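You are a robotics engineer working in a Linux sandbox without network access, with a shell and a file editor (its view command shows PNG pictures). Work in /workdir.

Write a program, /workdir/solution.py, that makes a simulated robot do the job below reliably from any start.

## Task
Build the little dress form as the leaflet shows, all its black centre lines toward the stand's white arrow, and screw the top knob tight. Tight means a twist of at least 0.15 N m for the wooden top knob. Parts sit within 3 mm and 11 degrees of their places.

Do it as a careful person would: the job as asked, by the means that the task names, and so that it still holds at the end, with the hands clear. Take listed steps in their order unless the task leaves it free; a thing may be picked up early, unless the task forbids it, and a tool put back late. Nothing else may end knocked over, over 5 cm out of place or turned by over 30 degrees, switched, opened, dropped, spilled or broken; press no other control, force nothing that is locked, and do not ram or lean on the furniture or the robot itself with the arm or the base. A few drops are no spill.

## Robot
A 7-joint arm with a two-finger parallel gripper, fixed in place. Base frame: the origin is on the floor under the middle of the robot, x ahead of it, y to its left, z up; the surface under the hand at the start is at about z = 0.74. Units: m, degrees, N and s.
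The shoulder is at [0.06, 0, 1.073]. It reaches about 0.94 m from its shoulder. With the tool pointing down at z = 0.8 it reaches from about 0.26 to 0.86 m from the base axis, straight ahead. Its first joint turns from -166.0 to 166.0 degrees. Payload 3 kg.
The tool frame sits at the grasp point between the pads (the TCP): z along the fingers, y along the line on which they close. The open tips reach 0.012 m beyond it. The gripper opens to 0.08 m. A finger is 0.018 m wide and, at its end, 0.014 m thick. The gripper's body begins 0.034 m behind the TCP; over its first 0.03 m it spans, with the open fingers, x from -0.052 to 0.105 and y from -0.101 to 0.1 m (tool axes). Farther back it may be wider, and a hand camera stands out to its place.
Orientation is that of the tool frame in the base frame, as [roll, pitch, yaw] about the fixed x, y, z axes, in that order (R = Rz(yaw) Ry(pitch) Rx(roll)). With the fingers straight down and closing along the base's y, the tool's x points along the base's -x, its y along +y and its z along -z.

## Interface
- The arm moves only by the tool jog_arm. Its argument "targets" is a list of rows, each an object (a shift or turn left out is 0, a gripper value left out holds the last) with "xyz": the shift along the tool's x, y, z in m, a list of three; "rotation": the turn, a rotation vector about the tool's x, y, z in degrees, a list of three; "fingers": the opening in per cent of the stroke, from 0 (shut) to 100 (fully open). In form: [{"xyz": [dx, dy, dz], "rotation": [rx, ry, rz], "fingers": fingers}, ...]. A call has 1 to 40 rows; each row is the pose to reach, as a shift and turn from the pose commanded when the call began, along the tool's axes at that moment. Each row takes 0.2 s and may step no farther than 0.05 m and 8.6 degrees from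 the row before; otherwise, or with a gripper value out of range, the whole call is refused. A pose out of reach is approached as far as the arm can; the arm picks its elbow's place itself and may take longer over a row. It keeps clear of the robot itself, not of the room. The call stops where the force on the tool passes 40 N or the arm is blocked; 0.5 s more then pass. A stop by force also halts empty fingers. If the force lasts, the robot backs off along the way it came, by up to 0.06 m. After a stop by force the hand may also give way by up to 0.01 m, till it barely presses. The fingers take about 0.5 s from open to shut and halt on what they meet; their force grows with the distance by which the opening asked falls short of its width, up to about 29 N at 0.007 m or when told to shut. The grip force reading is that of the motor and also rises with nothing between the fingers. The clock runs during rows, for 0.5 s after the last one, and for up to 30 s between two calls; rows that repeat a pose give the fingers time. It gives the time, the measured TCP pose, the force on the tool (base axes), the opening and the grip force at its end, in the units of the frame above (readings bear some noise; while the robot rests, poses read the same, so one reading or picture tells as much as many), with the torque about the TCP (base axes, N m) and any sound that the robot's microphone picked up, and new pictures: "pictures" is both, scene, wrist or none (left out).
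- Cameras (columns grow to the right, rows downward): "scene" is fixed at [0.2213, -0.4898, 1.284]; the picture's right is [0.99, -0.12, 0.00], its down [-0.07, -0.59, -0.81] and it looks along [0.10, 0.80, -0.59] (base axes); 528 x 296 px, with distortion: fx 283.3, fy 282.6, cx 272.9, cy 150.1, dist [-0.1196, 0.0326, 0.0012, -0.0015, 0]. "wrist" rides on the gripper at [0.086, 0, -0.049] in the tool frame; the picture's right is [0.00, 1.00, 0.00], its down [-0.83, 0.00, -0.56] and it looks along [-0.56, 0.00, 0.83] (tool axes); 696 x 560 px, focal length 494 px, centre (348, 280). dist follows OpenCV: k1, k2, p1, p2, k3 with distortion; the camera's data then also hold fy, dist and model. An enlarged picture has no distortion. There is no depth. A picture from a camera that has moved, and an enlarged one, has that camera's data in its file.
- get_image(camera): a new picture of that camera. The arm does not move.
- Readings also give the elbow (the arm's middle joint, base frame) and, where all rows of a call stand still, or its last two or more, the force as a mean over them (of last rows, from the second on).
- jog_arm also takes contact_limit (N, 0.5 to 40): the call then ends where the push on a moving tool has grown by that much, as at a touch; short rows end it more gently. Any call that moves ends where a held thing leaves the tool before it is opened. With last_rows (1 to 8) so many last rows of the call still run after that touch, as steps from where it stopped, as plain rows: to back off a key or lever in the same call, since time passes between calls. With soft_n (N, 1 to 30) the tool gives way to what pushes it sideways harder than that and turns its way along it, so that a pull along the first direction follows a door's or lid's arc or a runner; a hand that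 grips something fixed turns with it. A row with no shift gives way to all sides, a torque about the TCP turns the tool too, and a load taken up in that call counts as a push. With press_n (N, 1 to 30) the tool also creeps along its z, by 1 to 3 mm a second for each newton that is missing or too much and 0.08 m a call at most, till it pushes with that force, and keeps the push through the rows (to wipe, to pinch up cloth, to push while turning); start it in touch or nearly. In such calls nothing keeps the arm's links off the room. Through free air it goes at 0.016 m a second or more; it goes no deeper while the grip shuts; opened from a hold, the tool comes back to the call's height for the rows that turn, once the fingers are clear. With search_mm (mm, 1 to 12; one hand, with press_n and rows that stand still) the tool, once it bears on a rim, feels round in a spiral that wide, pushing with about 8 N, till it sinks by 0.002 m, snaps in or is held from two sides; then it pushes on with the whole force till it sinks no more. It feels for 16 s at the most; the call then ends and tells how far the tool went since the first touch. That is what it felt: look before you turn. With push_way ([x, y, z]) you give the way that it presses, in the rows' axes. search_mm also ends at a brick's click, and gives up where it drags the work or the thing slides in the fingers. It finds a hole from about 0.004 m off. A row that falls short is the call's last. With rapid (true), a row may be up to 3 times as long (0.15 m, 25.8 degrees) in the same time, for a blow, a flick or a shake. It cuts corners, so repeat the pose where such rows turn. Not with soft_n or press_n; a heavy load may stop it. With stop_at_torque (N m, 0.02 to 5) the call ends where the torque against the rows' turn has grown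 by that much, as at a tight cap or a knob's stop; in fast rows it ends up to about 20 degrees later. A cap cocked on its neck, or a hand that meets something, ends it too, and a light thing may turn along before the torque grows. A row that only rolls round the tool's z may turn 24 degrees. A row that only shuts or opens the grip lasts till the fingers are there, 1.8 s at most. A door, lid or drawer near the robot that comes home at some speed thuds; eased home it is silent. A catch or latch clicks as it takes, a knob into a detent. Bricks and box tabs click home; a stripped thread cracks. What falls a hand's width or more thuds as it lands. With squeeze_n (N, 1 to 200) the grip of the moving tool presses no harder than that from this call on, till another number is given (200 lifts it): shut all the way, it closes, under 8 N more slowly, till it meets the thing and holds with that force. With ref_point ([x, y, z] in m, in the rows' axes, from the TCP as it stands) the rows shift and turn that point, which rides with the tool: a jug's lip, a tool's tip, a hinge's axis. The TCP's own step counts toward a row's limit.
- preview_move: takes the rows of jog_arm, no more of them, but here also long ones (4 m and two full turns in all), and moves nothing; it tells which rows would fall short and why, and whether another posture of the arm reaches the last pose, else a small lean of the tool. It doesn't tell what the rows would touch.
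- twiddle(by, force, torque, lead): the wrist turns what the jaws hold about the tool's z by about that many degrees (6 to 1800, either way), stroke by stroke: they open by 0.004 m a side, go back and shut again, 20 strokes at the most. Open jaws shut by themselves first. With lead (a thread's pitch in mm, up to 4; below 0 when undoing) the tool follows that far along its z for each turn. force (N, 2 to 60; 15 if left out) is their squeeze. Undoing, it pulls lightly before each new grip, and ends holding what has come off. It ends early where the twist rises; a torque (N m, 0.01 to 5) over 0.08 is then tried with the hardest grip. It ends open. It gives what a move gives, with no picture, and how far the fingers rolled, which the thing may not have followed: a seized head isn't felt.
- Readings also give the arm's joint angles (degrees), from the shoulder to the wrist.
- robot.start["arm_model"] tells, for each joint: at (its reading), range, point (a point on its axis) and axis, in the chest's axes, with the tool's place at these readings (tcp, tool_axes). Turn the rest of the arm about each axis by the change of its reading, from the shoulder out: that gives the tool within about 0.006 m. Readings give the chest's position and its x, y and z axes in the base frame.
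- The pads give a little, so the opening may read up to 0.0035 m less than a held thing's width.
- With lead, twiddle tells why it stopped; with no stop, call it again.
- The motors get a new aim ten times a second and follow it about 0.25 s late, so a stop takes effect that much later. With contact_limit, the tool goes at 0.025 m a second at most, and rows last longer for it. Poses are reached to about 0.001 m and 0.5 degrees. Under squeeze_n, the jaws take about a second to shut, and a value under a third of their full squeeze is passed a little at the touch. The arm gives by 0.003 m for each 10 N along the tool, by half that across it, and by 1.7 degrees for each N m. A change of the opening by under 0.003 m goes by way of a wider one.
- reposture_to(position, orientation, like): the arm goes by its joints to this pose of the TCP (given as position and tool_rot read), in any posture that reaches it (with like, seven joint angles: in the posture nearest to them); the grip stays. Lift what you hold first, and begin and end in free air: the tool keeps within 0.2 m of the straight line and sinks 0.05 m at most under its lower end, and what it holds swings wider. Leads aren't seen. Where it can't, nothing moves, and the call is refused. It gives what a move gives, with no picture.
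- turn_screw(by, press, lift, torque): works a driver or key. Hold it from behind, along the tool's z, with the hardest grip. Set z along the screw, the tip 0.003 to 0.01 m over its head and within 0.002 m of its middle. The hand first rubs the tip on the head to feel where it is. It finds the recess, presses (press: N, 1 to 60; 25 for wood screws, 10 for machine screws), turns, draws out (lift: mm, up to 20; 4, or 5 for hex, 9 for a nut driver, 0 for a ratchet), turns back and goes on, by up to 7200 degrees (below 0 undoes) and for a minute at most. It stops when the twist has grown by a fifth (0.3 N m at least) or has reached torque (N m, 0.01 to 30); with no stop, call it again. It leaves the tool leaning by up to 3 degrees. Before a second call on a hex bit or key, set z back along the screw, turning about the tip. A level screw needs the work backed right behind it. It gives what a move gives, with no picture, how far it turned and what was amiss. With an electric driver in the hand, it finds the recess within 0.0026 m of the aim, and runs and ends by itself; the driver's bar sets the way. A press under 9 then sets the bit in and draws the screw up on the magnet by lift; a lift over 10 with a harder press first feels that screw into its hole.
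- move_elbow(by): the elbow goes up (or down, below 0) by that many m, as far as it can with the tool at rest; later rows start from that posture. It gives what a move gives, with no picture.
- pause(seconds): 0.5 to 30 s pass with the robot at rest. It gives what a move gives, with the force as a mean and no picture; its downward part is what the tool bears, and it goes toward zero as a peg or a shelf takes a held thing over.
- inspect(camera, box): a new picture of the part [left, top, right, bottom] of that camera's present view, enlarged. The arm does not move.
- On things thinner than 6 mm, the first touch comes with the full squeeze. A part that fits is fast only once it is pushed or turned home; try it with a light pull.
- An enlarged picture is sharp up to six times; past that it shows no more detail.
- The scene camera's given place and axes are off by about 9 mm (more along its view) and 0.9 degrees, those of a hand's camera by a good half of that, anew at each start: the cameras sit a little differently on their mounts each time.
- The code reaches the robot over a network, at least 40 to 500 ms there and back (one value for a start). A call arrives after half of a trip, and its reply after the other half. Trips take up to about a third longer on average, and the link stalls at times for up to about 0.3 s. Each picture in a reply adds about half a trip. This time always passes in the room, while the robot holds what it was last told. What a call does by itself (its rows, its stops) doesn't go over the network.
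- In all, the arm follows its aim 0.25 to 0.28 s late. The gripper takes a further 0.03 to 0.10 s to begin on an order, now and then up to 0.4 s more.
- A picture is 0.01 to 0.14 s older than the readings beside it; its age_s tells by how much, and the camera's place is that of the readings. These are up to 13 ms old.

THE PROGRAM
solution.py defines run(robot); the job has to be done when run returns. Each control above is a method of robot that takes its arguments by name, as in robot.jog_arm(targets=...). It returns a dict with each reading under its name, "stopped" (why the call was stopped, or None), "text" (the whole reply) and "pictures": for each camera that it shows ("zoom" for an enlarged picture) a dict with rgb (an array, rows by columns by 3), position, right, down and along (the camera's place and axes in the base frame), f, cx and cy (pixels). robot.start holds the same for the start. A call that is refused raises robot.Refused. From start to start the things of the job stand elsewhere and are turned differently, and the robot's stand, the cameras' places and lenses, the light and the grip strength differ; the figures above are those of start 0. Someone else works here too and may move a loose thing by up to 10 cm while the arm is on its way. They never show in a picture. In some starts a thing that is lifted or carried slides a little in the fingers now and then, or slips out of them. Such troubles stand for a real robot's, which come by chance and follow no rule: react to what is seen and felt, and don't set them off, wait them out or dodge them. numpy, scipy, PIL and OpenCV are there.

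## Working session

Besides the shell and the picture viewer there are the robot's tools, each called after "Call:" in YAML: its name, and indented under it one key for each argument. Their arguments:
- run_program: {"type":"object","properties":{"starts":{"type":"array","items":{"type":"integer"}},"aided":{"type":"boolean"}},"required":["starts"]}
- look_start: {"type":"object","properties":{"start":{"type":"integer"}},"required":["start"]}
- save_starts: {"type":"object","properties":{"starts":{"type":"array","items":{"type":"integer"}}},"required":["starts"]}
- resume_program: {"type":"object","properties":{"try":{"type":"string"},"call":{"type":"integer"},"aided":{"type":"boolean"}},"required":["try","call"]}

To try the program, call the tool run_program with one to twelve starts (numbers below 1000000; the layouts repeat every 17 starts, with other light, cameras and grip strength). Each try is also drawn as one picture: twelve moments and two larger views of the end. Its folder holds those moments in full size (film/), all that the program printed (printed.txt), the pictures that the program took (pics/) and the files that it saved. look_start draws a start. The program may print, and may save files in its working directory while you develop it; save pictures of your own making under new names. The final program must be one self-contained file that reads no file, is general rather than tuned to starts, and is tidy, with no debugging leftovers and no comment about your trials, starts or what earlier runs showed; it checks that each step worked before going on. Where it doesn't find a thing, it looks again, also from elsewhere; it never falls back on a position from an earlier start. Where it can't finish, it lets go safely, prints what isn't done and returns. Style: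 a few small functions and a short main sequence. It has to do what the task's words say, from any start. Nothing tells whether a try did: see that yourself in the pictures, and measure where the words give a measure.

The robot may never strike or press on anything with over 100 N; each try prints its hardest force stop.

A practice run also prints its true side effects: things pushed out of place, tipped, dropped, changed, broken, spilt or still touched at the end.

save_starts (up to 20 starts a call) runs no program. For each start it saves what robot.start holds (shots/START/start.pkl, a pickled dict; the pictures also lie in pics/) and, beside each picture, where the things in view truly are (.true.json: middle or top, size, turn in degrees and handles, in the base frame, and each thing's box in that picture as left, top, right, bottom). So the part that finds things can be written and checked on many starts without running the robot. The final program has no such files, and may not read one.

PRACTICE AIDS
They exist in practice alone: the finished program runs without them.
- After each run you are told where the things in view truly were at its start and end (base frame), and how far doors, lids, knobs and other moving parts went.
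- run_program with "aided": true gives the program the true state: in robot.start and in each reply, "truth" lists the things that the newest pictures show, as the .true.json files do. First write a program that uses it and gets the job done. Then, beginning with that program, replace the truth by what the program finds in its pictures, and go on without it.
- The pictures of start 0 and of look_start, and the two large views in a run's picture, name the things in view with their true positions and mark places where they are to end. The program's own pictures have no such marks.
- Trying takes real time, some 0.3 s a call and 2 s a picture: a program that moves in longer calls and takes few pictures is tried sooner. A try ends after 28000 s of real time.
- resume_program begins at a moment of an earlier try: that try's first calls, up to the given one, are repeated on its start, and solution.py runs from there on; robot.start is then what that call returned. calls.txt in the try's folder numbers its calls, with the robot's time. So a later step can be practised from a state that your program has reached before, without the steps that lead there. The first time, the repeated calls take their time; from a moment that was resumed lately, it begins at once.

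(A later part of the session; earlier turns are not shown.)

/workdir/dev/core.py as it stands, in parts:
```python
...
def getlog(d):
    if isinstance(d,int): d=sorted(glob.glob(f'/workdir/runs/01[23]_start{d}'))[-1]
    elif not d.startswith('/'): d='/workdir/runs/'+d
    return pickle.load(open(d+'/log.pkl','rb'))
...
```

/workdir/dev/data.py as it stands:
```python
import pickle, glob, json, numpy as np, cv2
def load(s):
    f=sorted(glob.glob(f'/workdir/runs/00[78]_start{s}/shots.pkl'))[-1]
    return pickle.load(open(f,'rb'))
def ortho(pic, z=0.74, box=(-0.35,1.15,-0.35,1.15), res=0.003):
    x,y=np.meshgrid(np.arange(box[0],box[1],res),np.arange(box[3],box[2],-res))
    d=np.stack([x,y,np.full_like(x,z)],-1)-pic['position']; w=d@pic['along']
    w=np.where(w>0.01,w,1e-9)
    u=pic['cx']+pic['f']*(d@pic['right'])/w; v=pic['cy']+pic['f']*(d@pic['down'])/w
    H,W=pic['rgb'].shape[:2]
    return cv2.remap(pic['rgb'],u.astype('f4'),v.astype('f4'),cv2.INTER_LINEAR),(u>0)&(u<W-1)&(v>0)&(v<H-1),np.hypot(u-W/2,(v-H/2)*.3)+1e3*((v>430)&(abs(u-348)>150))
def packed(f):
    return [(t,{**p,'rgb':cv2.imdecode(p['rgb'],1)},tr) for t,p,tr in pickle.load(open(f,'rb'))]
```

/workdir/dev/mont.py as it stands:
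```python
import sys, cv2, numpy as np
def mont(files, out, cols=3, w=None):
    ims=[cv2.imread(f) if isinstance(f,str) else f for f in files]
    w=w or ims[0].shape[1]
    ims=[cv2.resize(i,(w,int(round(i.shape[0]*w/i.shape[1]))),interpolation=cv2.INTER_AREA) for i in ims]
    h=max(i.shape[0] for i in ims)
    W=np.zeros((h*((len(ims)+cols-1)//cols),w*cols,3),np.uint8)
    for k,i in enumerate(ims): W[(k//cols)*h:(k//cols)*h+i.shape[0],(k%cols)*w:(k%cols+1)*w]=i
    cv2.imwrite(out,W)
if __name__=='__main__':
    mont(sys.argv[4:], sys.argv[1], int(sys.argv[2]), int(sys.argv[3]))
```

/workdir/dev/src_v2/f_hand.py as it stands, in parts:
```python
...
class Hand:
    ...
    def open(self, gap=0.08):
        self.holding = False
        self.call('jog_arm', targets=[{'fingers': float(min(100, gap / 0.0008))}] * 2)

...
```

```bash
cd /workdir; grep -n "" runs/027_start85/printed.txt | sed -n 1,75p | cut -c1-200; echo; head -c 1500 runs/027_start85/calls.txt
```

```text
1:  mount [2.54 3.69 4.43] [-0.06 -0.05  0.25] 9 views [0.71]
2:  e0 #27 confirm brass ring v[6, 7, 8] ok 0.63 (577.5,187.3,748.0) yaw -50.6 tilt 0.0 step [-0.4 -0.2  0. ] [ 0.  0. -0.] | err [-0.5  0.3] dz 0.0 dyaw -89.6 ttilt 0
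3:  e1 #27 confirm steel ring v[6, 7, 8] ok 0.60 (622.1,132.7,748.0) yaw -50.6 tilt 0.0 step [ 0.6 -0.4  0. ] [ 0.  0. -0.] | err [-0.9 -0.3] dz 0.0 dyaw -89.6 ttilt 0
4:  missing True
5:  mount [2.41 3.59 2.8 ] [-0.16 -0.04  0.27] 9 views [0.76, 0.74, 0.84, 0.73, 0.76, 0.71, 0.68, 0.78, 0.77, 0.77]
6:  e2 survey 32s table (664.7,-232.6,740.0) yaw 45.1 tilt 0.0 [0.589 1.398]
7:SHIFT stand (352.0,226.2,740.0) yaw -69.7 tilt 0.0 -> (411.5,234.3,740.0) yaw -69.7 tilt 0.0 lift 0.012 lean 0
8:  e3 #34 confirm stand v[9] ok 0.58 (352.1,226.0,740.0) yaw -69.6 tilt 0.0 step [ 0.1 -0.   0. ] [0. 0. 0.] | err [0.1 0. ] dz 0.0 dyaw 0.4 ttilt 0
9:    #37 t=110 jog_arm {'contact_limit': 4} p=[352.1, 226.3, 961.3] F=[-0.8, 0.0, 0.0] M=[0.06, 0.01, 0.0] gap=0.0259 j7=105.7 stop=
10:    #39 t=112 jog_arm {} p=[351.6, 227.0, 960.9] F=[2.1, 1.7, -0.7] M=[-0.12, 0.0, -0.11] gap=0.01 j7=106.3 stop=
11:    #41 t=115 jog_arm {'contact_limit': 4} p=[409.5, 234.1, 961.2] F=[-0.3, 0.3, -11.7] M=[-0.03, 0.02, -0.01] gap=0.01 j7=102.6 stop=stopped in row 1: contact
12:  e4 #71 confirm ring rest v[16, 17, 18] ok 0.75 (598.7,162.1,740.0) yaw -50.6 tilt 0.0 step [ 0.  -0.3  0. ] [ 0.   0.  -0.1] | err [-0.3  0.1] dz 0.0 dyaw 0.4 ttilt 0
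13:  e5 #71 confirm knob v[16, 17, 18] ok 0.74 (205.5,529.0,740.0) yaw -39.2 tilt 0.0 step [-0.1 -0.2  0. ] [0. 0. 0.] | err [ 0.5 -0. ] dz 0.0 dyaw -35.2 ttilt 0
14:  e6 #71 confirm waist v[16, 17, 18] ok 0.81 (495.3,73.9,740.0) yaw -38.7 tilt 0.0 step [ 0.  -0.3  0. ] [ 0.  0. -0.] | err [-0.7 -0.1] dz 0.0 dyaw 0.3 ttilt 0
15:  e7 #71 confirm shoulder v[16, 17, 18] ok 0.69 (495.6,336.2,740.0) yaw 1.2 tilt 0.0 step [ 0.3 -0.1  0. ] [ 0.   0.  -0.4] | err [0.6 0.2] dz 0.0 dyaw -0.8 ttilt 0
16:  e8 #71 confirm neck v[16, 17, 18] ok 0.76 (436.8,450.9,740.0) yaw -127.1 tilt 0.0 step [0.3 0.  0. ] [ 0.   0.  -1.1] | err [-0.2 -0.1] dz 0.0 dyaw -1.1 ttilt 0
17:  e9 #71 confirm arm rest v[16, 17, 18] ok 0.68 (711.3,224.9,740.0) yaw 131.4 tilt 0.0 step [0.1 0.2 0. ] [ 0.   0.  -0.2] | err [ 0.3 -0.1] dz 0.0 dyaw 179.4 ttilt 0
18:  e10 #71 confirm stand v[16, 17, 18] ok 0.68 (409.8,233.3,740.0) yaw -69.2 tilt 0.0 step [ 0.4 -1.9  0. ] [0.  0.  0.5] | err [-0.2  0.3] dz 0.0 dyaw -0.2 ttilt 0
19:  e11 #71 confirm hip v[16, 17, 18] ok 0.77 (340.9,419.8,740.0) yaw 143.7 tilt 0.0 step [-0.1 -0.   0. ] [0. 0. 0.] | err [-0.1 -0.2] dz 0.0 dyaw -0.3 ttilt 0
20:  e12 #71 confirm rib v[16, 17, 18] ok 0.77 (197.3,373.6,740.0) yaw -132.8 tilt 0.0 step [0.2 0.  0. ] [ 0.   0.  -0.5] | err [ 0.3 -0.4] dz 0.0 dyaw -0.8 ttilt 0
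21:  e13 #71 confirm chest v[16, 17, 18] ok 0.77 (673.8,-53.0,740.0) yaw -153.8 tilt 0.0 step [-0.   0.5  0. ] [ 0.  0. -0.] | err [-0.2 -0. ] dz 0.0 dyaw 0.2 ttilt 0
22:  e14 #71 confirm brass ring v[16, 17, 18] ok 0.67 (578.1,187.1,748.0) yaw -50.6 tilt 0.0 step [-0.   0.1  0. ] [ 0.  0. -0.] | err [0.1 0.1] dz 0.0 dyaw -89.6 ttilt 0
23:  e15 #71 confirm steel ring v[16, 17, 18] ok 0.64 (622.5,132.6,748.0) yaw -50.6 tilt 0.0 step [-0.3  0.1  0. ] [ 0.  0. -0.] | err [-0.5 -0.4] dz 0.0 dyaw -89.6 ttilt 0
24:  missing True
25:  mount [2.79 4.09 2.7 ] [-0.12 -0.09  0.27] 9 views [0.76, 0.74, 0.81, 0.71, 0.77, 0.68, 0.68, 0.78, 0.79, 0.78]
26:  e16 survey 5s table (664.6,-232.5,740.0) yaw 45.1 tilt 0.0 [0.589 1.587]
27:SHIFTED (410.0,233.3,740.0) yaw -69.3 tilt 0.0
28:FIT brass ring lean -15 heading 0 need 0.008
29:  e17 #77 confirm brass ring v[19] ok 0.58 (578.3,187.5,748.0) yaw -50.6 tilt 0.0 step [-0.4  0.4  0. ] [0. 0. 0.] | err [0.3 0.5] dz 0.0 dyaw -89.6 ttilt 0
30:    #85 t=206 jog_arm {'contact_limit': 4} p=[578.2, 188.3, 760.5] F=[-0.1, 0.0, -0.7] M=[-0.01, -0.01, 0.01] gap=0.0609 j7=43.4 stop=
31:    #87 t=208 jog_arm {} p=[578.2, 187.5, 759.3] F=[-0.7, -0.3, -0.1] M=[-0.01, 0.02, 0.01] gap=0.0442 j7=43.9 stop=
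32:  e18 #92 confirm brass ring v[20] NO 0.31 (409.4,232.3,1006.7) yaw 170.7 tilt 0.4 step [-0.   0.   1.2] [-0. -0. -0.] | err [ 0.4 -0.7] dz 1.7 dyaw -90.3 ttilt 0
33:  e19 #92 confirm stand v[20] ok 0.74 (409.7,233.3,740.0) yaw -68.7 tilt 0.0 step [-0.1 -0.3  0. ] [0.  0.  0.6] | err [-0.3  0.3] dz 0.0 dyaw 0.3 ttilt 0
34:    #98 t=228 jog_arm {'contact_limit': 3} p=[410.7, 232.9, 961.2] F=[-0.6, -0.1, -0.5] M=[0.01, -0.02, -0.02] gap=0.0442 j7=-115.1 stop=
35:  e20 #103 confirm stand v[21] ok 0.69 (410.0,233.4,740.0) yaw -68.7 tilt 0.0 step [-0.1  0.1  0. ] [0.  0.  0.5] | err [0.  0.4] dz 0.0 dyaw 0.3 ttilt 0
36:  e21 #103 confirm brass ring v[21] ok 0.62 (409.9,233.4,790.2) yaw 171.3 tilt 0.0 step [0.2 0.1 0.2] [0. 0. 0.] | err [0.9 0.4] dz 0.2 dyaw -89.7 ttilt 0
37:SHIFT stand (410.0,233.4,740.0) yaw -68.7 tilt 0.0 -> (428.0,224.6,740.0) yaw -68.7 tilt 0.0 lift 0.012 lean 0
38:  e22 #110 confirm stand v[22] ok 0.62 (410.5,233.4,740.0) yaw -69.6 tilt 0.0 step [0.2 0.4 0. ] [ 0.   0.  -0.8] | err [0.5 0.4] dz 0.0 dyaw -0.6 ttilt 0
39:    #117 t=262 jog_arm {'contact_limit': 4} p=[410.3, 234.0, 962.6] F=[0.2, -0.4, 0.2] M=[0.0, 0.02, -0.05] gap=0.0263 j7=102.7 stop=
40:    #119 t=264 jog_arm {} p=[410.1, 233.5, 959.2] F=[1.5, 0.4, -0.2] M=[0.02, 0.0, 0.0] gap=0.0098 j7=102.6 stop=
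41:    #121 t=267 jog_arm {'contact_limit': 4} p=[428.3, 224.9, 959.8] F=[0.2, -0.6, -14.7] M=[0.02, -0.01, -0.02] gap=0.0098 j7=99.4 stop=stopped in row 1: contact
42:  e23 #152 confirm ring rest v[29, 30, 31] ok 0.77 (598.9,162.1,740.0) yaw -50.5 tilt 0.0 step [-0.   0.1  0. ] [0. 0. 0.] | err [-0.1  0.1] dz 0.0 dyaw 0.5 ttilt 0
43:  e24 #152 confirm knob v[29, 30, 31] ok 0.74 (205.4,529.0,740.0) yaw 24.0 tilt 0.0 step [ 0.1 -0.   0. ] [0. 0. 0.] | err [ 0.4 -0. ] dz 0.0 dyaw 28.0 ttilt 0
44:  e25 #152 confirm waist v[29, 30, 31] ok 0.81 (495.7,73.9,740.0) yaw -38.2 tilt 0.0 step [0.2 0.2 0. ] [0.  0.  0.5] | err [-0.3 -0.1] dz 0.0 dyaw 0.8 ttilt 0
45:  e26 #152 confirm shoulder v[29, 30, 31] ok 0.70 (495.5,336.4,740.0) yaw 1.5 tilt 0.0 step [-0.1  0.2  0. ] [0.  0.  0.1] | err [0.5 0.4] dz 0.0 dyaw -0.5 ttilt 0
46:  e27 #152 confirm neck v[29, 30, 31] ok 0.77 (436.8,451.1,740.0) yaw -126.8 tilt 0.0 step [-0.  0.  0.] [0.  0.  0.2] | err [-0.2  0.1] dz 0.0 dyaw -0.8 ttilt 0
47:  e28 #152 confirm arm rest v[29, 30, 31] ok 0.69 (711.5,224.8,740.0) yaw 131.8 tilt 0.0 step [-0.2 -0.2  0. ] [0.  0.  0.4] | err [ 0.5 -0.2] dz 0.0 dyaw 179.8 ttilt 0
48:  e29 #152 confirm stand v[29, 30, 31] ok 0.64 (428.9,226.3,740.0) yaw -68.1 tilt 0.0 step [-1.3  1.5  0. ] [0.  0.  0.7] | err [-0.1  0.3] dz 0.0 dyaw 0.9 ttilt 0
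49:  e30 #152 confirm hip v[29, 30, 31] ok 0.79 (340.9,419.9,740.0) yaw 144.0 tilt 0.0 step [-0.  0.  0.] [0.  0.  0.1] | err [-0.1 -0.1] dz 0.0 dyaw 0.0 ttilt 0
50:  e31 #152 confirm rib v[29, 30, 31] ok 0.79 (197.3,373.8,740.0) yaw -132.1 tilt 0.0 step [ 0. -0.  0.] [0.  0.  0.6] | err [ 0.3 -0.2] dz 0.0 dyaw -0.1 ttilt 0
51:  e32 #152 confirm chest v[29, 30, 31] ok 0.70 (674.0,-53.0,740.0) yaw -154.0 tilt 0.0 step [-0.2  0.1  0. ] [ 0.   0.  -0.3] | err [-0. -0.] dz 0.0 dyaw -0.0 ttilt 0
52:  e33 #152 confirm steel ring v[29, 30, 31] ok 0.63 (622.7,132.9,748.0) yaw -50.5 tilt 0.0 step [-0.1  0.1  0. ] [ 0.  0. -0.] | err [-0.3 -0.1] dz 0.0 dyaw -89.5 ttilt 0
53:  missing True
54:  mount [2.54 3.8  2.6 ] [-0.17 -0.05  0.27] 9 views [0.77, 0.73, 0.82, 0.7, 0.77, 0.69, 0.64, 0.79, 0.79, 0.73]
55:  e34 survey 6s table (663.9,-235.6,740.0) yaw 44.9 tilt 0.0 [0.59  1.581]
56:SHIFTED (428.9,226.4,740.0) yaw -68.1 tilt 0.0
57:FIT hip lean 0 heading 90 need 0.012
58:  e35 #156 confirm hip v[32] ok 0.67 (340.9,419.8,740.0) yaw 143.4 tilt 0.0 step [-0.1  0.1  0. ] [ 0.   0.  -0.5] | err [-0.1 -0.2] dz 0.0 dyaw -0.6 ttilt 0
59:    #162 t=351 jog_arm {'contact_limit': 4} p=[339.0, 418.5, 770.6] F=[-0.4, 0.1, 0.2] M=[-0.01, -0.01, 0.04] gap=0.0719 j7=-172.6 stop=
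60:    #164 t=353 jog_arm {} p=[341.6, 420.0, 769.7] F=[0.4, -0.2, 0.1] M=[0.03, -0.01, -0.01] gap=0.054 j7=-172.8 stop=
61:  e36 #169 confirm hip v[33] ok 0.64 (429.4,225.8,1007.2) yaw -68.3 tilt 0.0 step [ 0.   0.  -0.4] [ 0.  0. -0.] | err [ 0.4 -0.2] dz 0.2 dyaw -0.3 ttilt 0
62:  e37 #169 confirm stand v[33] ok 0.64 (429.1,226.0,740.0) yaw -69.4 tilt 0.0 step [0.4 0.1 0. ] [ 0.   0.  -1.3] | err [0.1 0. ] dz 0.0 dyaw -0.4 ttilt 0
63:    #175 t=372 jog_arm {'contact_limit': 3} p=[428.4, 226.5, 999.2] F=[0.8, 0.2, -0.9] M=[-0.02, 0.03, -0.03] gap=0.054 j7=6.4 stop=stopped in row 2: contact
64:    #176 t=380 jog_arm {'press_n': 4, 'search_mm': 4} p=[428.8, 226.4, 954.5] F=[-0.9, -0.4, 0.3] M=[-0.02, -0.02, 0.0] gap=0.054 j7=6.8 stop=stopped in row 3: it sank and bears again, or is held f
65:  e38 #181 confirm stand v[34] ok 0.75 (428.8,226.4,740.0) yaw -68.8 tilt 0.0 step [-0.1 -0.1  0. ] [ 0.   0.  -0.6] | err [-0.2  0.4] dz 0.0 dyaw 0.2 ttilt 0
66:  e39 #181 confirm hip v[34] ok 0.81 (428.8,226.5,794.1) yaw -68.4 tilt 0.0 step [-0.   0.  -1.9] [0.  0.  0.3] | err [-0.2  0.5] dz -1.9 dyaw -0.4 ttilt 0
67:FIT waist lean -8 heading 90 need 0.012
68:  e40 #185 confirm waist v[35] ok 0.69 (495.3,73.9,740.0) yaw -38.9 tilt 0.0 step [-0.3 -0.2  0. ] [ 0.   0.  -0.6] | err [-0.7 -0.1] dz 0.0 dyaw 0.1 ttilt 0
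69:    #191 t=401 jog_arm {'contact_limit': 4} p=[495.9, 75.4, 770.5] F=[-0.3, 0.2, -0.3] M=[-0.05, -0.01, 0.0] gap=0.0662 j7=-28.5 stop=
70:    #193 t=404 jog_arm {} p=[495.2, 73.4, 766.8] F=[-0.3, -0.2, 0.4] M=[0.0, 0.0, 0.01] gap=0.0489 j7=-29.7 stop=
71:  e41 #197 confirm waist v[36] ok 0.58 (429.2,227.9,1008.2) yaw -68.4 tilt 0.1 step [-0.   0.  -0.2] [-0.  0. -0.] | err [ 0.2 -0.1] dz 0.2 dyaw -0.4 ttilt 0
72:  e42 #197 confirm stand v[36] ok 0.76 (429.1,226.5,740.0) yaw -69.0 tilt 0.0 step [0.1 0.3 0. ] [ 0.   0.  -0.3] | err [0.1 0.5] dz 0.0 dyaw -0.0 ttilt 0
73:    #200 t=416 jog_arm {'contact_limit': 3} p=[428.8, 226.5, 960.0] F=[-0.4, -0.9, -0.1] M=[-0.02, 0.02, -0.01] gap=0.0489 j7=6.7 stop=
74:  e43 #205 confirm stand v[37] ok 0.73 (429.0,226.4,740.0) yaw -68.8 tilt 0.0 step [0.1 0.2 0. ] [ 0.  0. -0.] | err [0.  0.4] dz 0.0 dyaw 0.2 ttilt 0
75:  e44 #205 confirm waist v[37] ok 0.78 (429.0,226.5,830.7) yaw -68.3 tilt 0.0 step [-0.1 -0.  -1.3] [0.  0.  0.5] | err [-0.   0.5] dz -1.3 dyaw -0.3 ttilt 0

1 1.0 s jog_arm
2 3.1 s jog_arm
3 4.4 s jog_arm
4 7.1 s jog_arm
5 8.7 s reposture_to
6 10.0 s jog_arm
7 12.9 s jog_arm
8 14.3 s reposture_to
9 15.5 s jog_arm
10 19.0 s jog_arm
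11 22.0 s jog_arm
12 23.2 s jog_arm
13 27.4 s jog_arm
14 29.4 s jog_arm
15 32.7 s jog_arm
16 34.6 s reposture_to
17 35.8 s jog_arm
18 41.2 s jog_arm
19 44.3 s jog_arm
20 47.3 s jog_arm
21 48.6 s jog_arm
22 50.9 s jog_arm
23 53.2 s jog_arm
24 54.4 s jog_arm
25 57.0 s jog_arm
26 59.2 s jog_arm
27 60.5 s jog_arm
28 91.8 s jog_arm
29 94.9 s jog_arm
30 97.8 s jog_arm
31 100.6 s jog_arm
32 102.3 s reposture_to
33 104.0 s jog_arm
34 105.2 s jog_arm
35 106.6 s jog_arm
36 107.5 s jog_arm
37 109.9 s jog_arm
38 110.7 s jog_arm
39 111.8 s jog_arm
40 113.2 s jog_arm
41 114.7 s jog_arm
42 115.9 s jog_arm
43 116.9 s jog_arm
44 118.4 s jog_arm
45 121.7 s jog_arm
46 123.2 s reposture_to
47 124.5 s jog_arm
48 127.2 s jog_arm
49 128.6 s reposture_to
50 129.9 s jog_arm
51 132.6 s jog_arm
52 134.1 s reposture_to
53 135.3 s jog_arm
54 138.8 s jog_arm
55 141.8 s jog_arm
56 143.1 s jog_arm
57 146.2 s jog_arm
58 147.5 s jog_arm
59 150.8 s jog_arm
60 152.4 s reposture_to
61 153.7 s jog_arm
62 157.1 s jog_arm
63 160.3 s jog_arm
64 163.3 s jog_arm
65 164.6 s jog_arm
66 167.0 s jog_arm
67 169.2 s jog_arm
68 170.5 s jog_arm
69 173.0 s jog_arm
70 175.3 s jog_arm
71 176.5 s jog_arm
72 184.4 s jog_arm
73 187.3 s jog_arm
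74 190.3 s jog_arm
75 192.9 s jog_arm
76 195.8 s jog_arm
77 197.0 s jog_arm
78 198.2 s jog_arm
79 199.1 s jog_arm
80 
```

```bash
cd /workdir; cat > solution.py <<'EOF'
def run(robot):
    r = robot.jog_arm(targets=[{'fingers': 76.25}] * 2)
    print(r['text'])
    robot.jog_arm(targets=[{'xyz': [0, 0, -0.03]}, {'xyz': [0, 0, -0.06]}])
EOF
cat > /tmp/a.py <<'EOF'
exec(open('dev/core.py').read())
for d,i in (('027_start85',99),('027_start88',47),('027_start101',53),('027_start101',103),('027_start101',396)):
    C=getlog(d)['calls']; print(d,i,[l for l in C[i-1][2]['text'].split('\n') if 'thud' in l], C[i-2][2]['t'], C[i-1][2]['t'])
EOF
python3 /tmp/a.py
```

```text
027_start85 99 ['heard: thud'] 228.0 229.3
027_start88 47 ['heard: thud'] 138.1 140.3
027_start101 53 ['heard: thud'] 126.5 128.0
027_start101 103 ['heard: thud'] 213.9 215.1
027_start101 396 ['heard: thud'] 905.6 906.8
```

Call:
resume_program:
  try: "027_start85"
  call: 98
  aided: true

```text
start 85: the program ran to its end; ended at 230 s after 2 calls; force stops 0; side effects: none; picture: runs/028_start85/film.png
truly, at the start (base frame, m): form stand middle [0.352, 0.226, 0.864], turned 20.0 degrees; brass seat ring middle [0.578, 0.187, 0.751], turned 129.0 degrees; hip section middle [0.341, 0.42, 0.758], turned -126.0 degrees; waist section middle [0.496, 0.074, 0.756], turned 51.0 degrees; rib section middle [0.197, 0.374, 0.754], turned -42.0 degrees; chest section middle [0.674, -0.053, 0.756], turned -64.0 degrees; shoulder section middle [0.495, 0.336, 0.755], turned 92.0 degrees; neck section middle [0.437, 0.451, 0.75], turned -36.0 degrees; steel neck ring middle [0.623, 0.133, 0.751], turned 129.0 degrees; padded arm middle [0.732, 0.202, 0.835], turned -48.0 degrees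; padded arm middle [0.691, 0.248, 0.835], turned 132.0 degrees; wooden top knob middle [0.205, 0.529, 0.755], turned 86.0 degrees; ring rest middle [0.599, 0.162, 0.744], turned -51.0 degrees; arm rest middle [0.711, 0.225, 0.82], turned -48.0 degrees
truly, at the end (base frame, m): form stand middle [0.41, 0.233, 0.864], turned 21.0 degrees; brass seat ring middle [0.409, 0.233, 0.793], turned -9.0 degrees; hip section middle [0.341, 0.42, 0.758], turned -126.0 degrees; waist section middle [0.496, 0.074, 0.756], turned 51.0 degrees; rib section middle [0.197, 0.374, 0.754], turned -42.0 degrees; chest section middle [0.674, -0.053, 0.756], turned -64.0 degrees; shoulder section middle [0.495, 0.336, 0.755], turned 92.0 degrees; neck section middle [0.437, 0.451, 0.75], turned -36.0 degrees; steel neck ring middle [0.623, 0.133, 0.751], turned 129.0 degrees; padded arm middle [0.732, 0.202, 0.835], turned -48.0 degrees; padded arm middle [0.691, 0.248, 0.835], turned 132.0 degrees; wooden top knob middle [0.205, 0.529, 0.755], turned 86.0 degrees; ring rest middle [0.599, 0.162, 0.744], turned -51.0 degrees; arm rest middle [0.711, 0.225, 0.82], turned -48.0 degrees
t: 229.3
position: [0.4107, 0.2329, 0.9603]
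tool_rot: [-179.7, -14.9, -9.4]
contact_force: [0.3, -0.1, 0.1]
mean force: [0.04, 0.15, -0.08]
moment: [0.05, 0.0, 0.03]
finger_gap: 0.0612
grasp_force: 0.2
joint angles: [43.2, -15.3, -9.0, 156.6, -25.6, 29.9, -115.0]
elbow: [0.0628, -0.0141, 1.3984]
joints allow a turn about the tool's z of: [290.0, -100.0]
chest position: [0.0001, 0.0, 1.0729]
chest axes: [[1.0, 0.0, 0.0], [0.0, 1.0, 0.0], [0.0, 0.0, 1.0]]
heard: thud
```

Call:
resume_program:
  try: "027_start88"
  call: 46
  aided: true

```text
start 88: the program ran to its end; ended at 141 s after 2 calls; force stops 0; side effects: none; picture: runs/029_start88/film.png
truly, at the start (base frame, m): form stand middle [0.48, 0.41, 0.864], turned 41.0 degrees; brass seat ring middle [0.455, 0.252, 0.751], turned 135.0 degrees; hip section middle [0.391, 0.187, 0.758], turned -64.0 degrees; waist section middle [0.528, 0.044, 0.756], turned 7.0 degrees; rib section middle [0.302, 0.356, 0.754], turned -30.0 degrees; chest section middle [0.661, 0.155, 0.756], turned -85.0 degrees; shoulder section middle [0.372, 0.487, 0.755], turned 56.0 degrees; neck section middle [0.149, 0.645, 0.75], turned -66.0 degrees; steel neck ring middle [0.505, 0.203, 0.751], turned 135.0 degrees; padded arm middle [0.741, 0.232, 0.835], turned -47.0 degrees; padded arm middle [0.699, 0.277, 0.835], turned 133.0 degrees; wooden top knob middle [0.147, 0.459, 0.755], turned -71.0 degrees; ring rest middle [0.478, 0.229, 0.744], turned -45.0 degrees; arm rest middle [0.72, 0.255, 0.82], turned -47.0 degrees
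truly, at the end (base frame, m): form stand middle [0.48, 0.41, 0.864], turned 41.0 degrees; brass seat ring middle [0.479, 0.409, 0.793], turned -57.0 degrees; hip section middle [0.391, 0.187, 0.758], turned -64.0 degrees; waist section middle [0.528, 0.044, 0.756], turned 7.0 degrees; rib section middle [0.302, 0.356, 0.754], turned -30.0 degrees; chest section middle [0.661, 0.155, 0.756], turned -85.0 degrees; shoulder section middle [0.372, 0.487, 0.755], turned 56.0 degrees; neck section middle [0.149, 0.645, 0.75], turned -66.0 degrees; steel neck ring middle [0.505, 0.203, 0.751], turned 135.0 degrees; padded arm middle [0.699, 0.277, 0.835], turned 133.0 degrees; wooden top knob middle [0.147, 0.459, 0.755], turned -71.0 degrees; ring rest middle [0.478, 0.229, 0.744], turned -45.0 degrees; arm rest middle [0.72, 0.255, 0.82], turned -47.0 degrees; dress form leaflet middle [0.409, 0.755, 0.873], turned -43.0 degrees
t: 139.5
position: [0.4784, 0.4075, 0.9548]
tool_rot: [-178.9, -0.2, -19.4]
contact_force: [0.1, 0.0, 0.1]
mean force: [0.66, 0.37, -0.09]
moment: [-0.02, 0.02, 0.0]
finger_gap: 0.0613
grasp_force: 0.1
joint angles: [30.8, 14.0, 13.9, 119.1, -4.2, 46.3, -113.6]
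elbow: [0.1854, 0.0949, 1.3579]
joints allow a turn about the tool's z of: [240.0, -100.0]
chest position: [0.0, -0.0, 1.073]
chest axes: [[1.0, 0.0, 0.0], [0.0, 1.0, 0.0], [0.0, 0.0, 1.0]]
heard: thud
```

```bash
cd /workdir; cat > solution.py <<'EOF'
def run(robot):
    robot.pause(seconds=0.5)
EOF
grep -n "" runs/027_start85/printed.txt | sed -n 76,200p | grep -v "v\[[0-9]*, .* ok" | cut -c1-190
```

```text
76:FIT rib lean 0 heading -90 need 0.012
77:  e45 #211 confirm rib v[38] ok 0.71 (197.5,373.6,740.0) yaw -132.3 tilt 0.0 step [-0.   0.3  0. ] [ 0.   0.  -0.1] | err [ 0.5 -0.4] dz 0.0 dyaw -0.3 ttilt 0
78:    #214 t=438 jog_arm {'contact_limit': 4} p=[195.6, 372.5, 763.4] F=[-0.4, 0.5, 0.4] M=[0.03, 0.03, 0.03] gap=0.0708 j7=-66.1 stop=
79:    #216 t=441 jog_arm {} p=[199.2, 374.7, 761.9] F=[-0.1, 0.5, 0.0] M=[-0.02, -0.01, 0.01] gap=0.0544 j7=-66.5 stop=
80:  e46 #221 confirm rib v[39] ok 0.60 (428.4,226.4,1008.7) yaw -69.0 tilt 0.4 step [ 0.  -0.  -0.1] [ 0. -0. -0.] | err [0.4 0.4] dz 0.7 dyaw 0.0 ttilt 1
81:  e47 #221 confirm stand v[39] ok 0.67 (428.9,226.1,740.0) yaw -68.3 tilt 0.0 step [ 0.2 -0.2  0. ] [0.  0.  0.5] | err [-0.1  0.1] dz 0.0 dyaw 0.7 ttilt 0
82:    #226 t=456 jog_arm {'contact_limit': 3} p=[427.8, 225.2, 994.6] F=[1.6, 1.7, -0.3] M=[0.02, -0.08, -0.02] gap=0.0544 j7=-169.1 stop=stopped in row 2: contact
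83:    #227 t=465 jog_arm {'press_n': 4, 'search_mm': 4} p=[430.1, 226.5, 954.6] F=[0.0, 0.5, -0.9] M=[-0.01, 0.03, -0.03] gap=0.0544 j7=-169.5 stop=stopped in row 3: it sank and bears again
84:  e48 #232 confirm stand v[40] ok 0.76 (429.1,226.1,740.0) yaw -68.1 tilt 0.0 step [ 0.3 -0.1  0. ] [0.  0.  0.7] | err [0.1 0.1] dz 0.0 dyaw 0.9 ttilt 0
85:  e49 #232 confirm rib v[40] ok 0.83 (429.1,226.1,863.3) yaw -68.5 tilt 0.0 step [ 0.  -0.  -0.7] [ 0.   0.  -0.4] | err [0.1 0.1] dz -0.7 dyaw -0.5 ttilt 0
86:FIT chest lean 0 heading 90 need 0.012
87:  e50 #238 confirm chest v[41] NO 0.06 (676.5,-59.0,740.0) yaw -152.0 tilt 0.0 step [0.3 6.4 0. ] [0.  0.  1.9] | err [33.5 79. ] dz 0.0 dyaw -5.0 ttilt 0
88:chest: the chest is no longer where it was
95:  e57 #267 confirm chest v[48, 49, 50] NO 0.05 (679.4,-60.3,740.0) yaw -154.9 tilt 0.0 step [-1.7  8.8  0. ] [ 0.   0.  -1.1] | err [36.4 77.7] dz 0.0 dyaw -7.9 ttilt 0
97:  missing True
98:  mount [2.47 3.92 2.65] [-0.16 -0.05  0.19] 9 views [0.77, 0.74, 0.7, 0.77, 0.69, 0.73, 0.76]
99:  e59 survey 6s table (665.9,-231.3,740.0) yaw 45.1 tilt 0.0 [0.588 1.392]
100:FIT chest lean 8 heading 90 need 0.008
101:  e60 #274 confirm chest v[51] ok 0.70 (642.8,-137.7,740.0) yaw -147.3 tilt 0.0 step [ 0.3 -0.4  0. ] [ 0.   0.  -0.1] | err [-0.2  0.3] dz 0.0 dyaw -0.3 ttilt 0
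102:    #277 t=576 jog_arm {'contact_limit': 4} p=[642.9, -135.9, 767.9] F=[0.0, 0.1, -0.5] M=[-0.02, -0.03, 0.02] gap=0.0739 j7=54.7 stop=
103:    #279 t=579 jog_arm {} p=[643.5, -136.9, 767.6] F=[-0.1, 0.4, -0.1] M=[-0.02, -0.01, 0.02] gap=0.0567 j7=55.6 stop=
104:  e61 #283 confirm chest v[52] ok 0.58 (428.3,226.9,1008.1) yaw -67.9 tilt 0.4 step [-0.  -0.   0.2] [-0. -0.  0.] | err [ 0.3 -0.1] dz 1.1 dyaw 0.1 ttilt 1
105:  e62 #283 confirm stand v[52] ok 0.66 (429.3,226.1,740.0) yaw -68.5 tilt 0.0 step [0.2 0.3 0. ] [ 0.   0.  -0.4] | err [0.3 0.1] dz 0.0 dyaw 0.5 ttilt 0
106:    #289 t=594 jog_arm {'contact_limit': 3} p=[428.6, 226.0, 990.5] F=[-0.5, -0.2, -1.0] M=[0.01, 0.01, 0.0] gap=0.0568 j7=6.2 stop=stopped in row 2: contact
107:    #290 t=604 jog_arm {'press_n': 4, 'search_mm': 4} p=[428.1, 226.3, 954.2] F=[4.4, 0.5, -2.2] M=[0.01, 0.02, -0.01] gap=0.0567 j7=7.9 stop=stopped in row 3: it sank and bears again, o
108:  e63 #295 confirm stand v[53] ok 0.74 (429.2,226.2,740.0) yaw -68.7 tilt 0.0 step [0.  0.2 0. ] [ 0.   0.  -0.6] | err [0.2 0.2] dz 0.0 dyaw 0.3 ttilt 0
109:  e64 #295 confirm chest v[53] ok 0.82 (429.2,226.3,891.3) yaw -68.5 tilt 0.0 step [-0.1  0.1 -0.7] [0.  0.  0.3] | err [ 0.2 -0.7] dz -0.7 dyaw 0.5 ttilt 0
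110:FIT shoulder lean -22 heading 90 need 0.005
111:  e65 #300 confirm shoulder v[54] ok 0.65 (495.3,336.3,740.0) yaw 1.4 tilt 0.0 step [0.1 0.1 0. ] [0.  0.  0.1] | err [0.3 0.3] dz 0.0 dyaw -0.6 ttilt 0
112:    #303 t=626 jog_arm {'contact_limit': 4} p=[495.1, 333.3, 759.6] F=[0.3, 0.1, 0.6] M=[0.01, -0.02, 0.0] gap=0.0688 j7=-32.0 stop=
113:    #305 t=628 jog_arm {} p=[495.2, 337.2, 759.8] F=[-0.3, 0.0, -0.5] M=[-0.01, 0.0, 0.03] gap=0.0504 j7=-31.8 stop=
114:  e66 #309 confirm shoulder v[55] ok 0.63 (429.8,226.2,1003.5) yaw -68.9 tilt 0.1 step [-0.   0.  -0.1] [-0.  0.  0.] | err [0.8 0.2] dz -0.5 dyaw 0.1 ttilt 0
115:  e67 #309 confirm stand v[55] ok 0.77 (429.5,226.4,740.0) yaw -67.8 tilt 0.0 step [-0.1  0.3  0. ] [0.  0.  0.9] | err [0.5 0.4] dz 0.0 dyaw 1.2 ttilt 0
116:    #316 t=644 jog_arm {'contact_limit': 3} p=[429.1, 227.8, 990.6] F=[1.3, -0.1, -0.2] M=[-0.01, -0.01, -0.03] gap=0.0504 j7=7.2 stop=stopped in row 2: contact
117:    #317 t=652 jog_arm {'press_n': 4, 'search_mm': 4} p=[430.2, 227.0, 951.8] F=[0.1, 0.1, -0.2] M=[-0.01, 0.04, -0.01] gap=0.0501 j7=7.0 stop=stopped in row 3: it sank and bears again, 
118:  e68 #322 confirm stand v[56] ok 0.64 (429.1,226.4,740.0) yaw -68.9 tilt 0.0 step [-0.2  0.1  0. ] [ 0.   0.  -0.1] | err [0.1 0.4] dz 0.0 dyaw 0.1 ttilt 0
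119:  e69 #322 confirm shoulder v[56] ok 0.63 (429.1,226.5,923.1) yaw -68.8 tilt 0.0 step [-0.1  0.  -0.9] [0.  0.  0.1] | err [ 0.1 -0.5] dz -0.9 dyaw 0.2 ttilt 0
120:FIT neck lean 0 heading -180 need 0.012
121:  e70 #326 confirm neck v[57] ok 0.73 (436.7,450.7,740.0) yaw -125.5 tilt 0.0 step [0.2 0.2 0. ] [0.  0.  1.4] | err [-0.3 -0.3] dz 0.0 dyaw 0.5 ttilt 0
122:    #330 t=673 jog_arm {'contact_limit': 4} p=[436.4, 449.4, 758.7] F=[0.4, 0.5, -0.1] M=[0.02, -0.02, -0.01] gap=0.047 j7=0.9 stop=
123:    #332 t=676 jog_arm {} p=[436.8, 450.8, 757.4] F=[-0.1, -0.2, -0.1] M=[0.02, 0.0, -0.03] gap=0.0319 j7=1.0 stop=
124:  e71 #336 confirm neck v[58] ok 0.57 (429.9,225.3,1007.8) yaw -68.6 tilt 0.2 step [0. 0. 0.] [-0.  0. -0.] | err [-0.1 -0.7] dz -0.2 dyaw 0.4 ttilt 0
125:  e72 #336 confirm stand v[58] ok 0.65 (428.9,226.1,740.0) yaw -68.7 tilt 0.0 step [ 0.2 -0.3  0. ] [0.  0.  0.2] | err [-0.1  0.1] dz 0.0 dyaw 0.3 ttilt 0
126:    #338 t=687 jog_arm {'contact_limit': 3} p=[429.4, 226.7, 988.0] F=[-0.9, 0.3, 0.3] M=[-0.02, -0.03, 0.0] gap=0.0319 j7=-78.4 stop=stopped in row 2: contact
127:    #339 t=691 jog_arm {'press_n': 4, 'search_mm': 4} p=[429.1, 226.1, 971.5] F=[0.4, 1.0, 0.1] M=[0.03, -0.01, 0.0] gap=0.0319 j7=-78.6 stop=stopped in row 3: it sank and bears again, o
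128:  e73 #344 confirm stand v[59] ok 0.67 (429.2,226.3,740.0) yaw -68.8 tilt 0.0 step [0.1 0.  0. ] [0. 0. 0.] | err [0.2 0.3] dz 0.0 dyaw 0.2 ttilt 0
129:  e74 #344 confirm neck v[59] ok 0.73 (429.2,226.3,952.6) yaw -68.7 tilt 0.0 step [ 0.1 -0.  -1.4] [0.  0.  0.1] | err [0.2 0.3] dz -1.4 dyaw 0.3 ttilt 0
130:FIT steel ring lean -8 heading 0 need 0.012
131:  e75 #349 confirm steel ring v[60] ok 0.48 (622.7,133.5,748.0) yaw -50.5 tilt 0.0 step [-0.3  0.1  0. ] [0. 0. 0.] | err [-0.3  0.5] dz 0.0 dyaw -89.5 ttilt 0
132:    #352 t=713 jog_arm {'contact_limit': 4} p=[622.2, 133.0, 759.6] F=[-0.1, 0.0, -0.1] M=[-0.01, 0.0, 0.0] gap=0.0461 j7=48.5 stop=
133:    #354 t=715 jog_arm {} p=[623.1, 134.3, 758.1] F=[0.4, 0.8, -0.4] M=[0.03, 0.01, 0.01] gap=0.0293 j7=48.7 stop=
134:  e76 #359 confirm steel ring v[61] ok 0.37 (429.3,224.3,1013.6) yaw 171.1 tilt 0.1 step [-0.  -0.   5.7] [ 0.  0. -0.] | err [ 0.3 -0.7] dz 5.6 dyaw -89.9 ttilt 0
135:  e77 #359 confirm stand v[61] ok 0.63 (428.9,226.0,740.0) yaw -68.2 tilt 0.0 step [ 0.2 -0.4  0. ] [0.  0.  0.6] | err [-0.1  0. ] dz 0.0 dyaw 0.8 ttilt 0
136:    #362 t=732 jog_arm {'contact_limit': 3} p=[429.2, 226.8, 987.1] F=[-0.6, -0.7, 1.2] M=[-0.03, 0.0, -0.03] gap=0.0293 j7=-131.3 stop=stopped in row 1: contact
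137:    #363 t=749 jog_arm {'press_n': 4, 'search_mm': 4} p=[428.7, 229.8, 987.2] F=[1.1, -5.6, 4.4] M=[-0.1, -0.01, -0.01] gap=0.0293 j7=-129.6 stop=
138:    #369 t=764 jog_arm {'contact_limit': 3} p=[623.1, 134.1, 758.3] F=[-0.1, -0.8, 1.5] M=[0.03, 0.04, 0.03] gap=0.0293 j7=50.6 stop=
139:steel ring: it does not go onto the post
146:  missing True
147:  mount [2.29 3.69 2.54] [-0.19 -0.03  0.21] 9 views [0.77, 0.74, 0.69, 0.7]
148:  e84 survey 5s table (664.8,-232.4,740.0) yaw 45.1 tilt 0.0 [0.589 1.398]
149:FIT steel ring lean 8 heading -180 need 0.008
150:  e85 #404 confirm steel ring v[71] ok 0.48 (624.5,132.8,748.0) yaw -50.5 tilt 0.0 step [1.  0.3 0. ] [ 0.  0. -0.] | err [ 0.5 -1.2] dz 0.0 dyaw -89.5 ttilt 0
151:    #411 t=848 jog_arm {'contact_limit': 4} p=[622.6, 132.4, 761.1] F=[-0.1, 0.7, -0.9] M=[-0.01, -0.02, 0.0] gap=0.0458 j7=-126.2 stop=
152:    #413 t=850 jog_arm {} p=[625.0, 133.1, 757.5] F=[0.8, -0.1, 0.0] M=[0.0, 0.02, 0.03] gap=0.0289 j7=-127.2 stop=
153:  e86 #417 confirm steel ring v[72] ok 0.43 (430.5,227.3,1006.8) yaw -38.9 tilt 0.4 step [-0. -0. -0.] [0. 0. 0.] | err [ 0.5 -0.7] dz 0.8 dyaw -89.9 ttilt 1
154:  e87 #417 confirm stand v[72] ok 0.62 (429.4,226.0,740.0) yaw -68.8 tilt 0.0 step [-0.   0.1  0. ] [ 0.   0.  -0.3] | err [ 0.4 -0. ] dz 0.0 dyaw 0.2 ttilt 0
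155:    #419 t=860 jog_arm {'contact_limit': 3} p=[430.0, 225.7, 987.7] F=[-1.5, 0.6, 0.0] M=[0.01, -0.01, -0.01] gap=0.0289 j7=-120.5 stop=
156:  e88 #424 confirm stand v[73] ok 0.64 (429.4,226.2,740.0) yaw -68.7 tilt 0.0 step [-0.2  0.2  0. ] [ 0.   0.  -0.1] | err [0.4 0.2] dz 0.0 dyaw 0.3 ttilt 0
157:  e89 #424 confirm steel ring v[73] ok 0.45 (429.4,226.2,973.3) yaw -38.7 tilt 0.0 step [-0.  -0.  -0.7] [ 0.  0. -0.] | err [0.4 0.2] dz -0.7 dyaw -89.7 ttilt 0
158:FIT knob lean 0 heading 0 need 0.012
159:  e90 #429 confirm knob v[74] ok 0.76 (205.6,529.1,740.0) yaw -172.4 tilt 0.0 step [-0.2  0.1  0. ] [ 0.  0. -0.] | err [0.6 0.1] dz 0.0 dyaw -168.4 ttilt 0
160:    #434 t=883 jog_arm {'contact_limit': 4} p=[206.5, 530.3, 763.9] F=[-0.3, 0.7, -0.8] M=[0.02, 0.02, -0.03] gap=0.0432 j7=-93.0 stop=
161:    #436 t=885 jog_arm {} p=[205.6, 529.3, 759.7] F=[-0.2, 0.1, 0.3] M=[-0.01, 0.02, 0.03] gap=0.0254 j7=-91.7 stop=
162:  e91 #440 confirm knob v[75] ok 0.66 (429.8,225.8,1008.9) yaw 141.1 tilt 0.8 step [ 0.  -0.   0.7] [0. 0. 0.] | err [-0.2 -0.2] dz 0.9 dyaw -167.9 ttilt 1
163:  e92 #440 confirm stand v[75] ok 0.66 (429.4,226.1,740.0) yaw -68.7 tilt 0.0 step [ 0.1 -0.1  0. ] [ 0.   0.  -0.1] | err [0.4 0.1] dz 0.0 dyaw 0.3 ttilt 0
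164:    #445 t=899 jog_arm {'contact_limit': 3} p=[429.2, 225.4, 1007.6] F=[-0.7, 0.4, 0.2] M=[0.03, 0.02, -0.04] gap=0.0254 j7=-113.1 stop=stopped in row 1: contact
165:    #446 t=903 jog_arm {'press_n': 4, 'search_mm': 4} p=[427.8, 224.5, 1005.2] F=[3.4, 3.0, -1.9] M=[-0.04, 0.08, -0.03] gap=0.0254 j7=-113.3 stop=stopped in row 3: it sank and bears aga
166:    #447 t=967 twiddle {'by': 1800, 'lead': 1.0, 'torque': 0.25} p=[429.7, 225.3, 1001.5] F=[-0.5, 0.3, 0.4] M=[-0.01, 0.01, 0.01] gap=0.0395 j7=118.7 stop=
167:    #448 t=1028 twiddle {'by': 1800, 'lead': 1.0, 'torque': 0.25} p=[429.5, 224.9, 998.7] F=[0.2, 0.1, -0.4] M=[0.04, -0.07, 0.0] gap=0.0408 j7=118.6 stop=
168:    #449 t=1065 twiddle {'by': 1800, 'lead': 1.0, 'torque': 0.25} p=[430.2, 225.6, 997.6] F=[-0.2, -0.6, -0.4] M=[0.01, 0.0, -0.01] gap=0.0407 j7=2.2 stop=the twist at the wrist rose to 
169:  e93 #455 confirm stand v[76] ok 0.58 (429.8,224.9,740.0) yaw -71.5 tilt 0.0 step [ 1.4 -0.1  0. ] [ 0.   0.  -2.8] | err [-0.2 -0.1] dz 0.0 dyaw -1.5 ttilt 0
170:  e94 #455 confirm knob v[76] ok 0.67 (430.0,225.1,977.5) yaw 138.5 tilt 0.0 step [ 0.1 -0.3 -2.5] [ 0.  0. -0.] | err [-0.   0.1] dz -1.5 dyaw -52.5 ttilt 0
171:FIT first arm lean 8 heading -180 need 0.008
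172:  e95 #459 confirm arm rest v[77] ok 0.54 (711.5,224.8,740.0) yaw 132.0 tilt 0.0 step [0.  0.3 0. ] [0.  0.  0.1] | err [ 0.5 -0.2] dz 0.0 dyaw 180.0 ttilt 0
173:  e96 #459 confirm first arm v[77] ok 0.65 (700.1,237.5,900.0) yaw 132.1 tilt 2.3 step [ 0.1 -0.1  0. ] [0.1 0.1 0.2] | err [-0.4 -0.2] dz -0.0 dyaw 0.1 ttilt 3
174:    #462 t=1086 jog_arm {'contact_limit': 4} p=[684.1, 255.4, 886.0] F=[-0.1, 0.2, -0.1] M=[0.04, 0.0, 0.03] gap=0.0396 j7=81.0 stop=
175:    #464 t=1088 jog_arm {} p=[683.3, 256.6, 884.4] F=[0.1, 0.1, 0.6] M=[0.02, 0.03, 0.0] gap=0.0231 j7=80.5 stop=
176:  e97 #470 confirm first arm v[78] ok 0.58 (472.4,238.9,993.2) yaw 18.1 tilt 0.4 step [ 0.  -0.  -0.1] [0. 0. 0.] | err [-0.3  0.1] dz 0.2 dyaw 1.1 ttilt 1
177:  e98 #470 confirm stand v[78] ok 0.59 (429.5,224.9,740.0) yaw -70.3 tilt 0.0 step [-0.2 -0.3  0. ] [0.  0.  1.2] | err [-0.5 -0.1] dz 0.0 dyaw -0.3 ttilt 0
178:    #477 t=1110 jog_arm {'contact_limit': 3} p=[496.1, 247.3, 955.9] F=[-0.3, 0.1, 0.2] M=[-0.01, 0.02, 0.01] gap=0.0231 j7=-169.9 stop=stopped in row 1: contact
179:    #478 t=1115 jog_arm {'press_n': 4, 'search_mm': 4} p=[494.5, 246.5, 933.7] F=[1.1, 0.0, 0.5] M=[-0.01, 0.0, 0.0] gap=0.0231 j7=-170.0 stop=stopped in row 3: it sank and bears again, 
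182:FIT second arm lean 8 heading -180 need 0.008
183:  e101 #497 confirm arm rest v[82] ok 0.52 (711.6,225.0,740.0) yaw 131.5 tilt 0.0 step [ 0.1 -0.3  0. ] [ 0.   0.  -0.4] | err [0.6 0. ] dz 0.0 dyaw 179.5 ttilt 0
184:  e102 #497 confirm second arm v[82] ok 0.59 (723.0,212.2,900.0) yaw -48.4 tilt 2.4 step [0.1 0.  0. ] [-0.1  0.2  0.1] | err [ 0.2 -0.3] dz -0.0 dyaw -0.4 ttilt 3
185:    #500 t=1159 jog_arm {'contact_limit': 4} p=[739.6, 192.4, 884.1] F=[-0.7, -1.3, 0.6] M=[-0.01, 0.0, 0.05] gap=0.0399 j7=-121.5 stop=
186:    #502 t=1160 jog_arm {} p=[739.4, 193.7, 884.6] F=[0.0, 0.3, -0.2] M=[-0.01, 0.01, 0.01] gap=0.023 j7=-121.2 stop=
187:  e103 #507 confirm second arm v[83] ok 0.61 (387.9,210.2,992.7) yaw -160.7 tilt 0.7 step [ 0.   0.  -0.9] [ 0. -0.  0.] | err [0.4 0.5] dz -1.3 dyaw -0.7 ttilt 1
188:  e104 #507 confirm stand v[83] ok 0.63 (430.0,225.1,740.0) yaw -70.9 tilt 0.0 step [-0.1  0.1  0. ] [0.  0.  0.4] | err [0.  0.1] dz 0.0 dyaw -0.9 ttilt 0
189:    #512 t=1177 jog_arm {'contact_limit': 3} p=[365.2, 203.1, 954.7] F=[1.5, 0.0, -0.4] M=[0.02, -0.01, 0.0] gap=0.023 j7=5.4 stop=stopped in row 1: contact
190:    #513 t=1197 jog_arm {'press_n': 4, 'search_mm': 4} p=[359.4, 200.0, 933.4] F=[-1.8, 3.0, 2.7] M=[0.02, -0.06, 0.11] gap=0.023 j7=6.3 stop=
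193:The dress form is built.
194:                                                                                                                                                                                          
```

Call:
resume_program:
  try: "027_start85"
  call: 206

```text
start 85: the program ran to its end; ended at 425 s after 1 calls; force stops 0; side effects: form waist was dropped, not set down; form plate was dropped, not set down; form hip was dropped, not set down; picture: runs/030_start85/film.png
truly, at the start (base frame, m): form stand middle [0.352, 0.226, 0.864], turned 20.0 degrees; brass seat ring middle [0.578, 0.187, 0.751], turned 129.0 degrees; hip section middle [0.341, 0.42, 0.758], turned -126.0 degrees; waist section middle [0.496, 0.074, 0.756], turned 51.0 degrees; rib section middle [0.197, 0.374, 0.754], turned -42.0 degrees; chest section middle [0.674, -0.053, 0.756], turned -64.0 degrees; shoulder section middle [0.495, 0.336, 0.755], turned 92.0 degrees; neck section middle [0.437, 0.451, 0.75], turned -36.0 degrees; steel neck ring middle [0.623, 0.133, 0.751], turned 129.0 degrees; padded arm middle [0.732, 0.202, 0.835], turned -48.0 degrees; padded arm middle [0.691, 0.248, 0.835], turned 132.0 degrees; wooden top knob middle [0.205, 0.529, 0.755], turned 86.0 degrees; ring rest middle [0.599, 0.162, 0.744], turned -51.0 degrees; arm rest middle [0.711, 0.225, 0.82], turned -48.0 degrees
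truly, at the end (base frame, m): form stand middle [0.429, 0.226, 0.864], turned 21.0 degrees; hip section middle [0.429, 0.226, 0.814], turned 22.0 degrees; waist section middle [0.429, 0.226, 0.848], turned 22.0 degrees; rib section middle [0.197, 0.374, 0.754], turned -42.0 degrees; chest section middle [0.674, -0.053, 0.756], turned -64.0 degrees; shoulder section middle [0.495, 0.336, 0.755], turned 92.0 degrees; neck section middle [0.437, 0.451, 0.75], turned -36.0 degrees; steel neck ring middle [0.623, 0.133, 0.751], turned 129.0 degrees; padded arm middle [0.732, 0.202, 0.835], turned -48.0 degrees; padded arm middle [0.691, 0.248, 0.835], turned 132.0 degrees; wooden top knob middle [0.205, 0.529, 0.755], turned 86.0 degrees; ring rest middle [0.599, 0.162, 0.744], turned -51.0 degrees; arm rest middle [0.711, 0.225, 0.82], turned -48.0 degrees
```

Call:
resume_program:
  try: "027_start85"
  call: 104
  aided: true

```text
start 85: the program ran to its end; ended at 243 s after 1 calls; force stops 0; side effects: none; picture: runs/031_start85/film.png
truly, at the start (base frame, m): form stand middle [0.352, 0.226, 0.864], turned 20.0 degrees; brass seat ring middle [0.578, 0.187, 0.751], turned 129.0 degrees; hip section middle [0.341, 0.42, 0.758], turned -126.0 degrees; waist section middle [0.496, 0.074, 0.756], turned 51.0 degrees; rib section middle [0.197, 0.374, 0.754], turned -42.0 degrees; chest section middle [0.674, -0.053, 0.756], turned -64.0 degrees; shoulder section middle [0.495, 0.336, 0.755], turned 92.0 degrees; neck section middle [0.437, 0.451, 0.75], turned -36.0 degrees; steel neck ring middle [0.623, 0.133, 0.751], turned 129.0 degrees; padded arm middle [0.732, 0.202, 0.835], turned -48.0 degrees; padded arm middle [0.691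, 0.248, 0.835], turned 132.0 degrees; wooden top knob middle [0.205, 0.529, 0.755], turned 86.0 degrees; ring rest middle [0.599, 0.162, 0.744], turned -51.0 degrees; arm rest middle [0.711, 0.225, 0.82], turned -48.0 degrees
truly, at the end (base frame, m): form stand middle [0.41, 0.233, 0.864], turned 21.0 degrees; brass seat ring middle [0.409, 0.233, 0.793], turned -9.0 degrees; hip section middle [0.341, 0.42, 0.758], turned -126.0 degrees; waist section middle [0.496, 0.074, 0.756], turned 51.0 degrees; rib section middle [0.197, 0.374, 0.754], turned -42.0 degrees; chest section middle [0.674, -0.053, 0.756], turned -64.0 degrees; shoulder section middle [0.495, 0.336, 0.755], turned 92.0 degrees; neck section middle [0.437, 0.451, 0.75], turned -36.0 degrees; steel neck ring middle [0.623, 0.133, 0.751], turned 129.0 degrees; padded arm middle [0.732, 0.202, 0.835], turned -48.0 degrees; padded arm middle [0.691, 0.248, 0.835], turned 132.0 degrees; wooden top knob middle [0.205, 0.529, 0.755], turned 86.0 degrees; ring rest middle [0.599, 0.162, 0.744], turned -51.0 degrees; arm rest middle [0.711, 0.225, 0.82], turned -48.0 degrees
```

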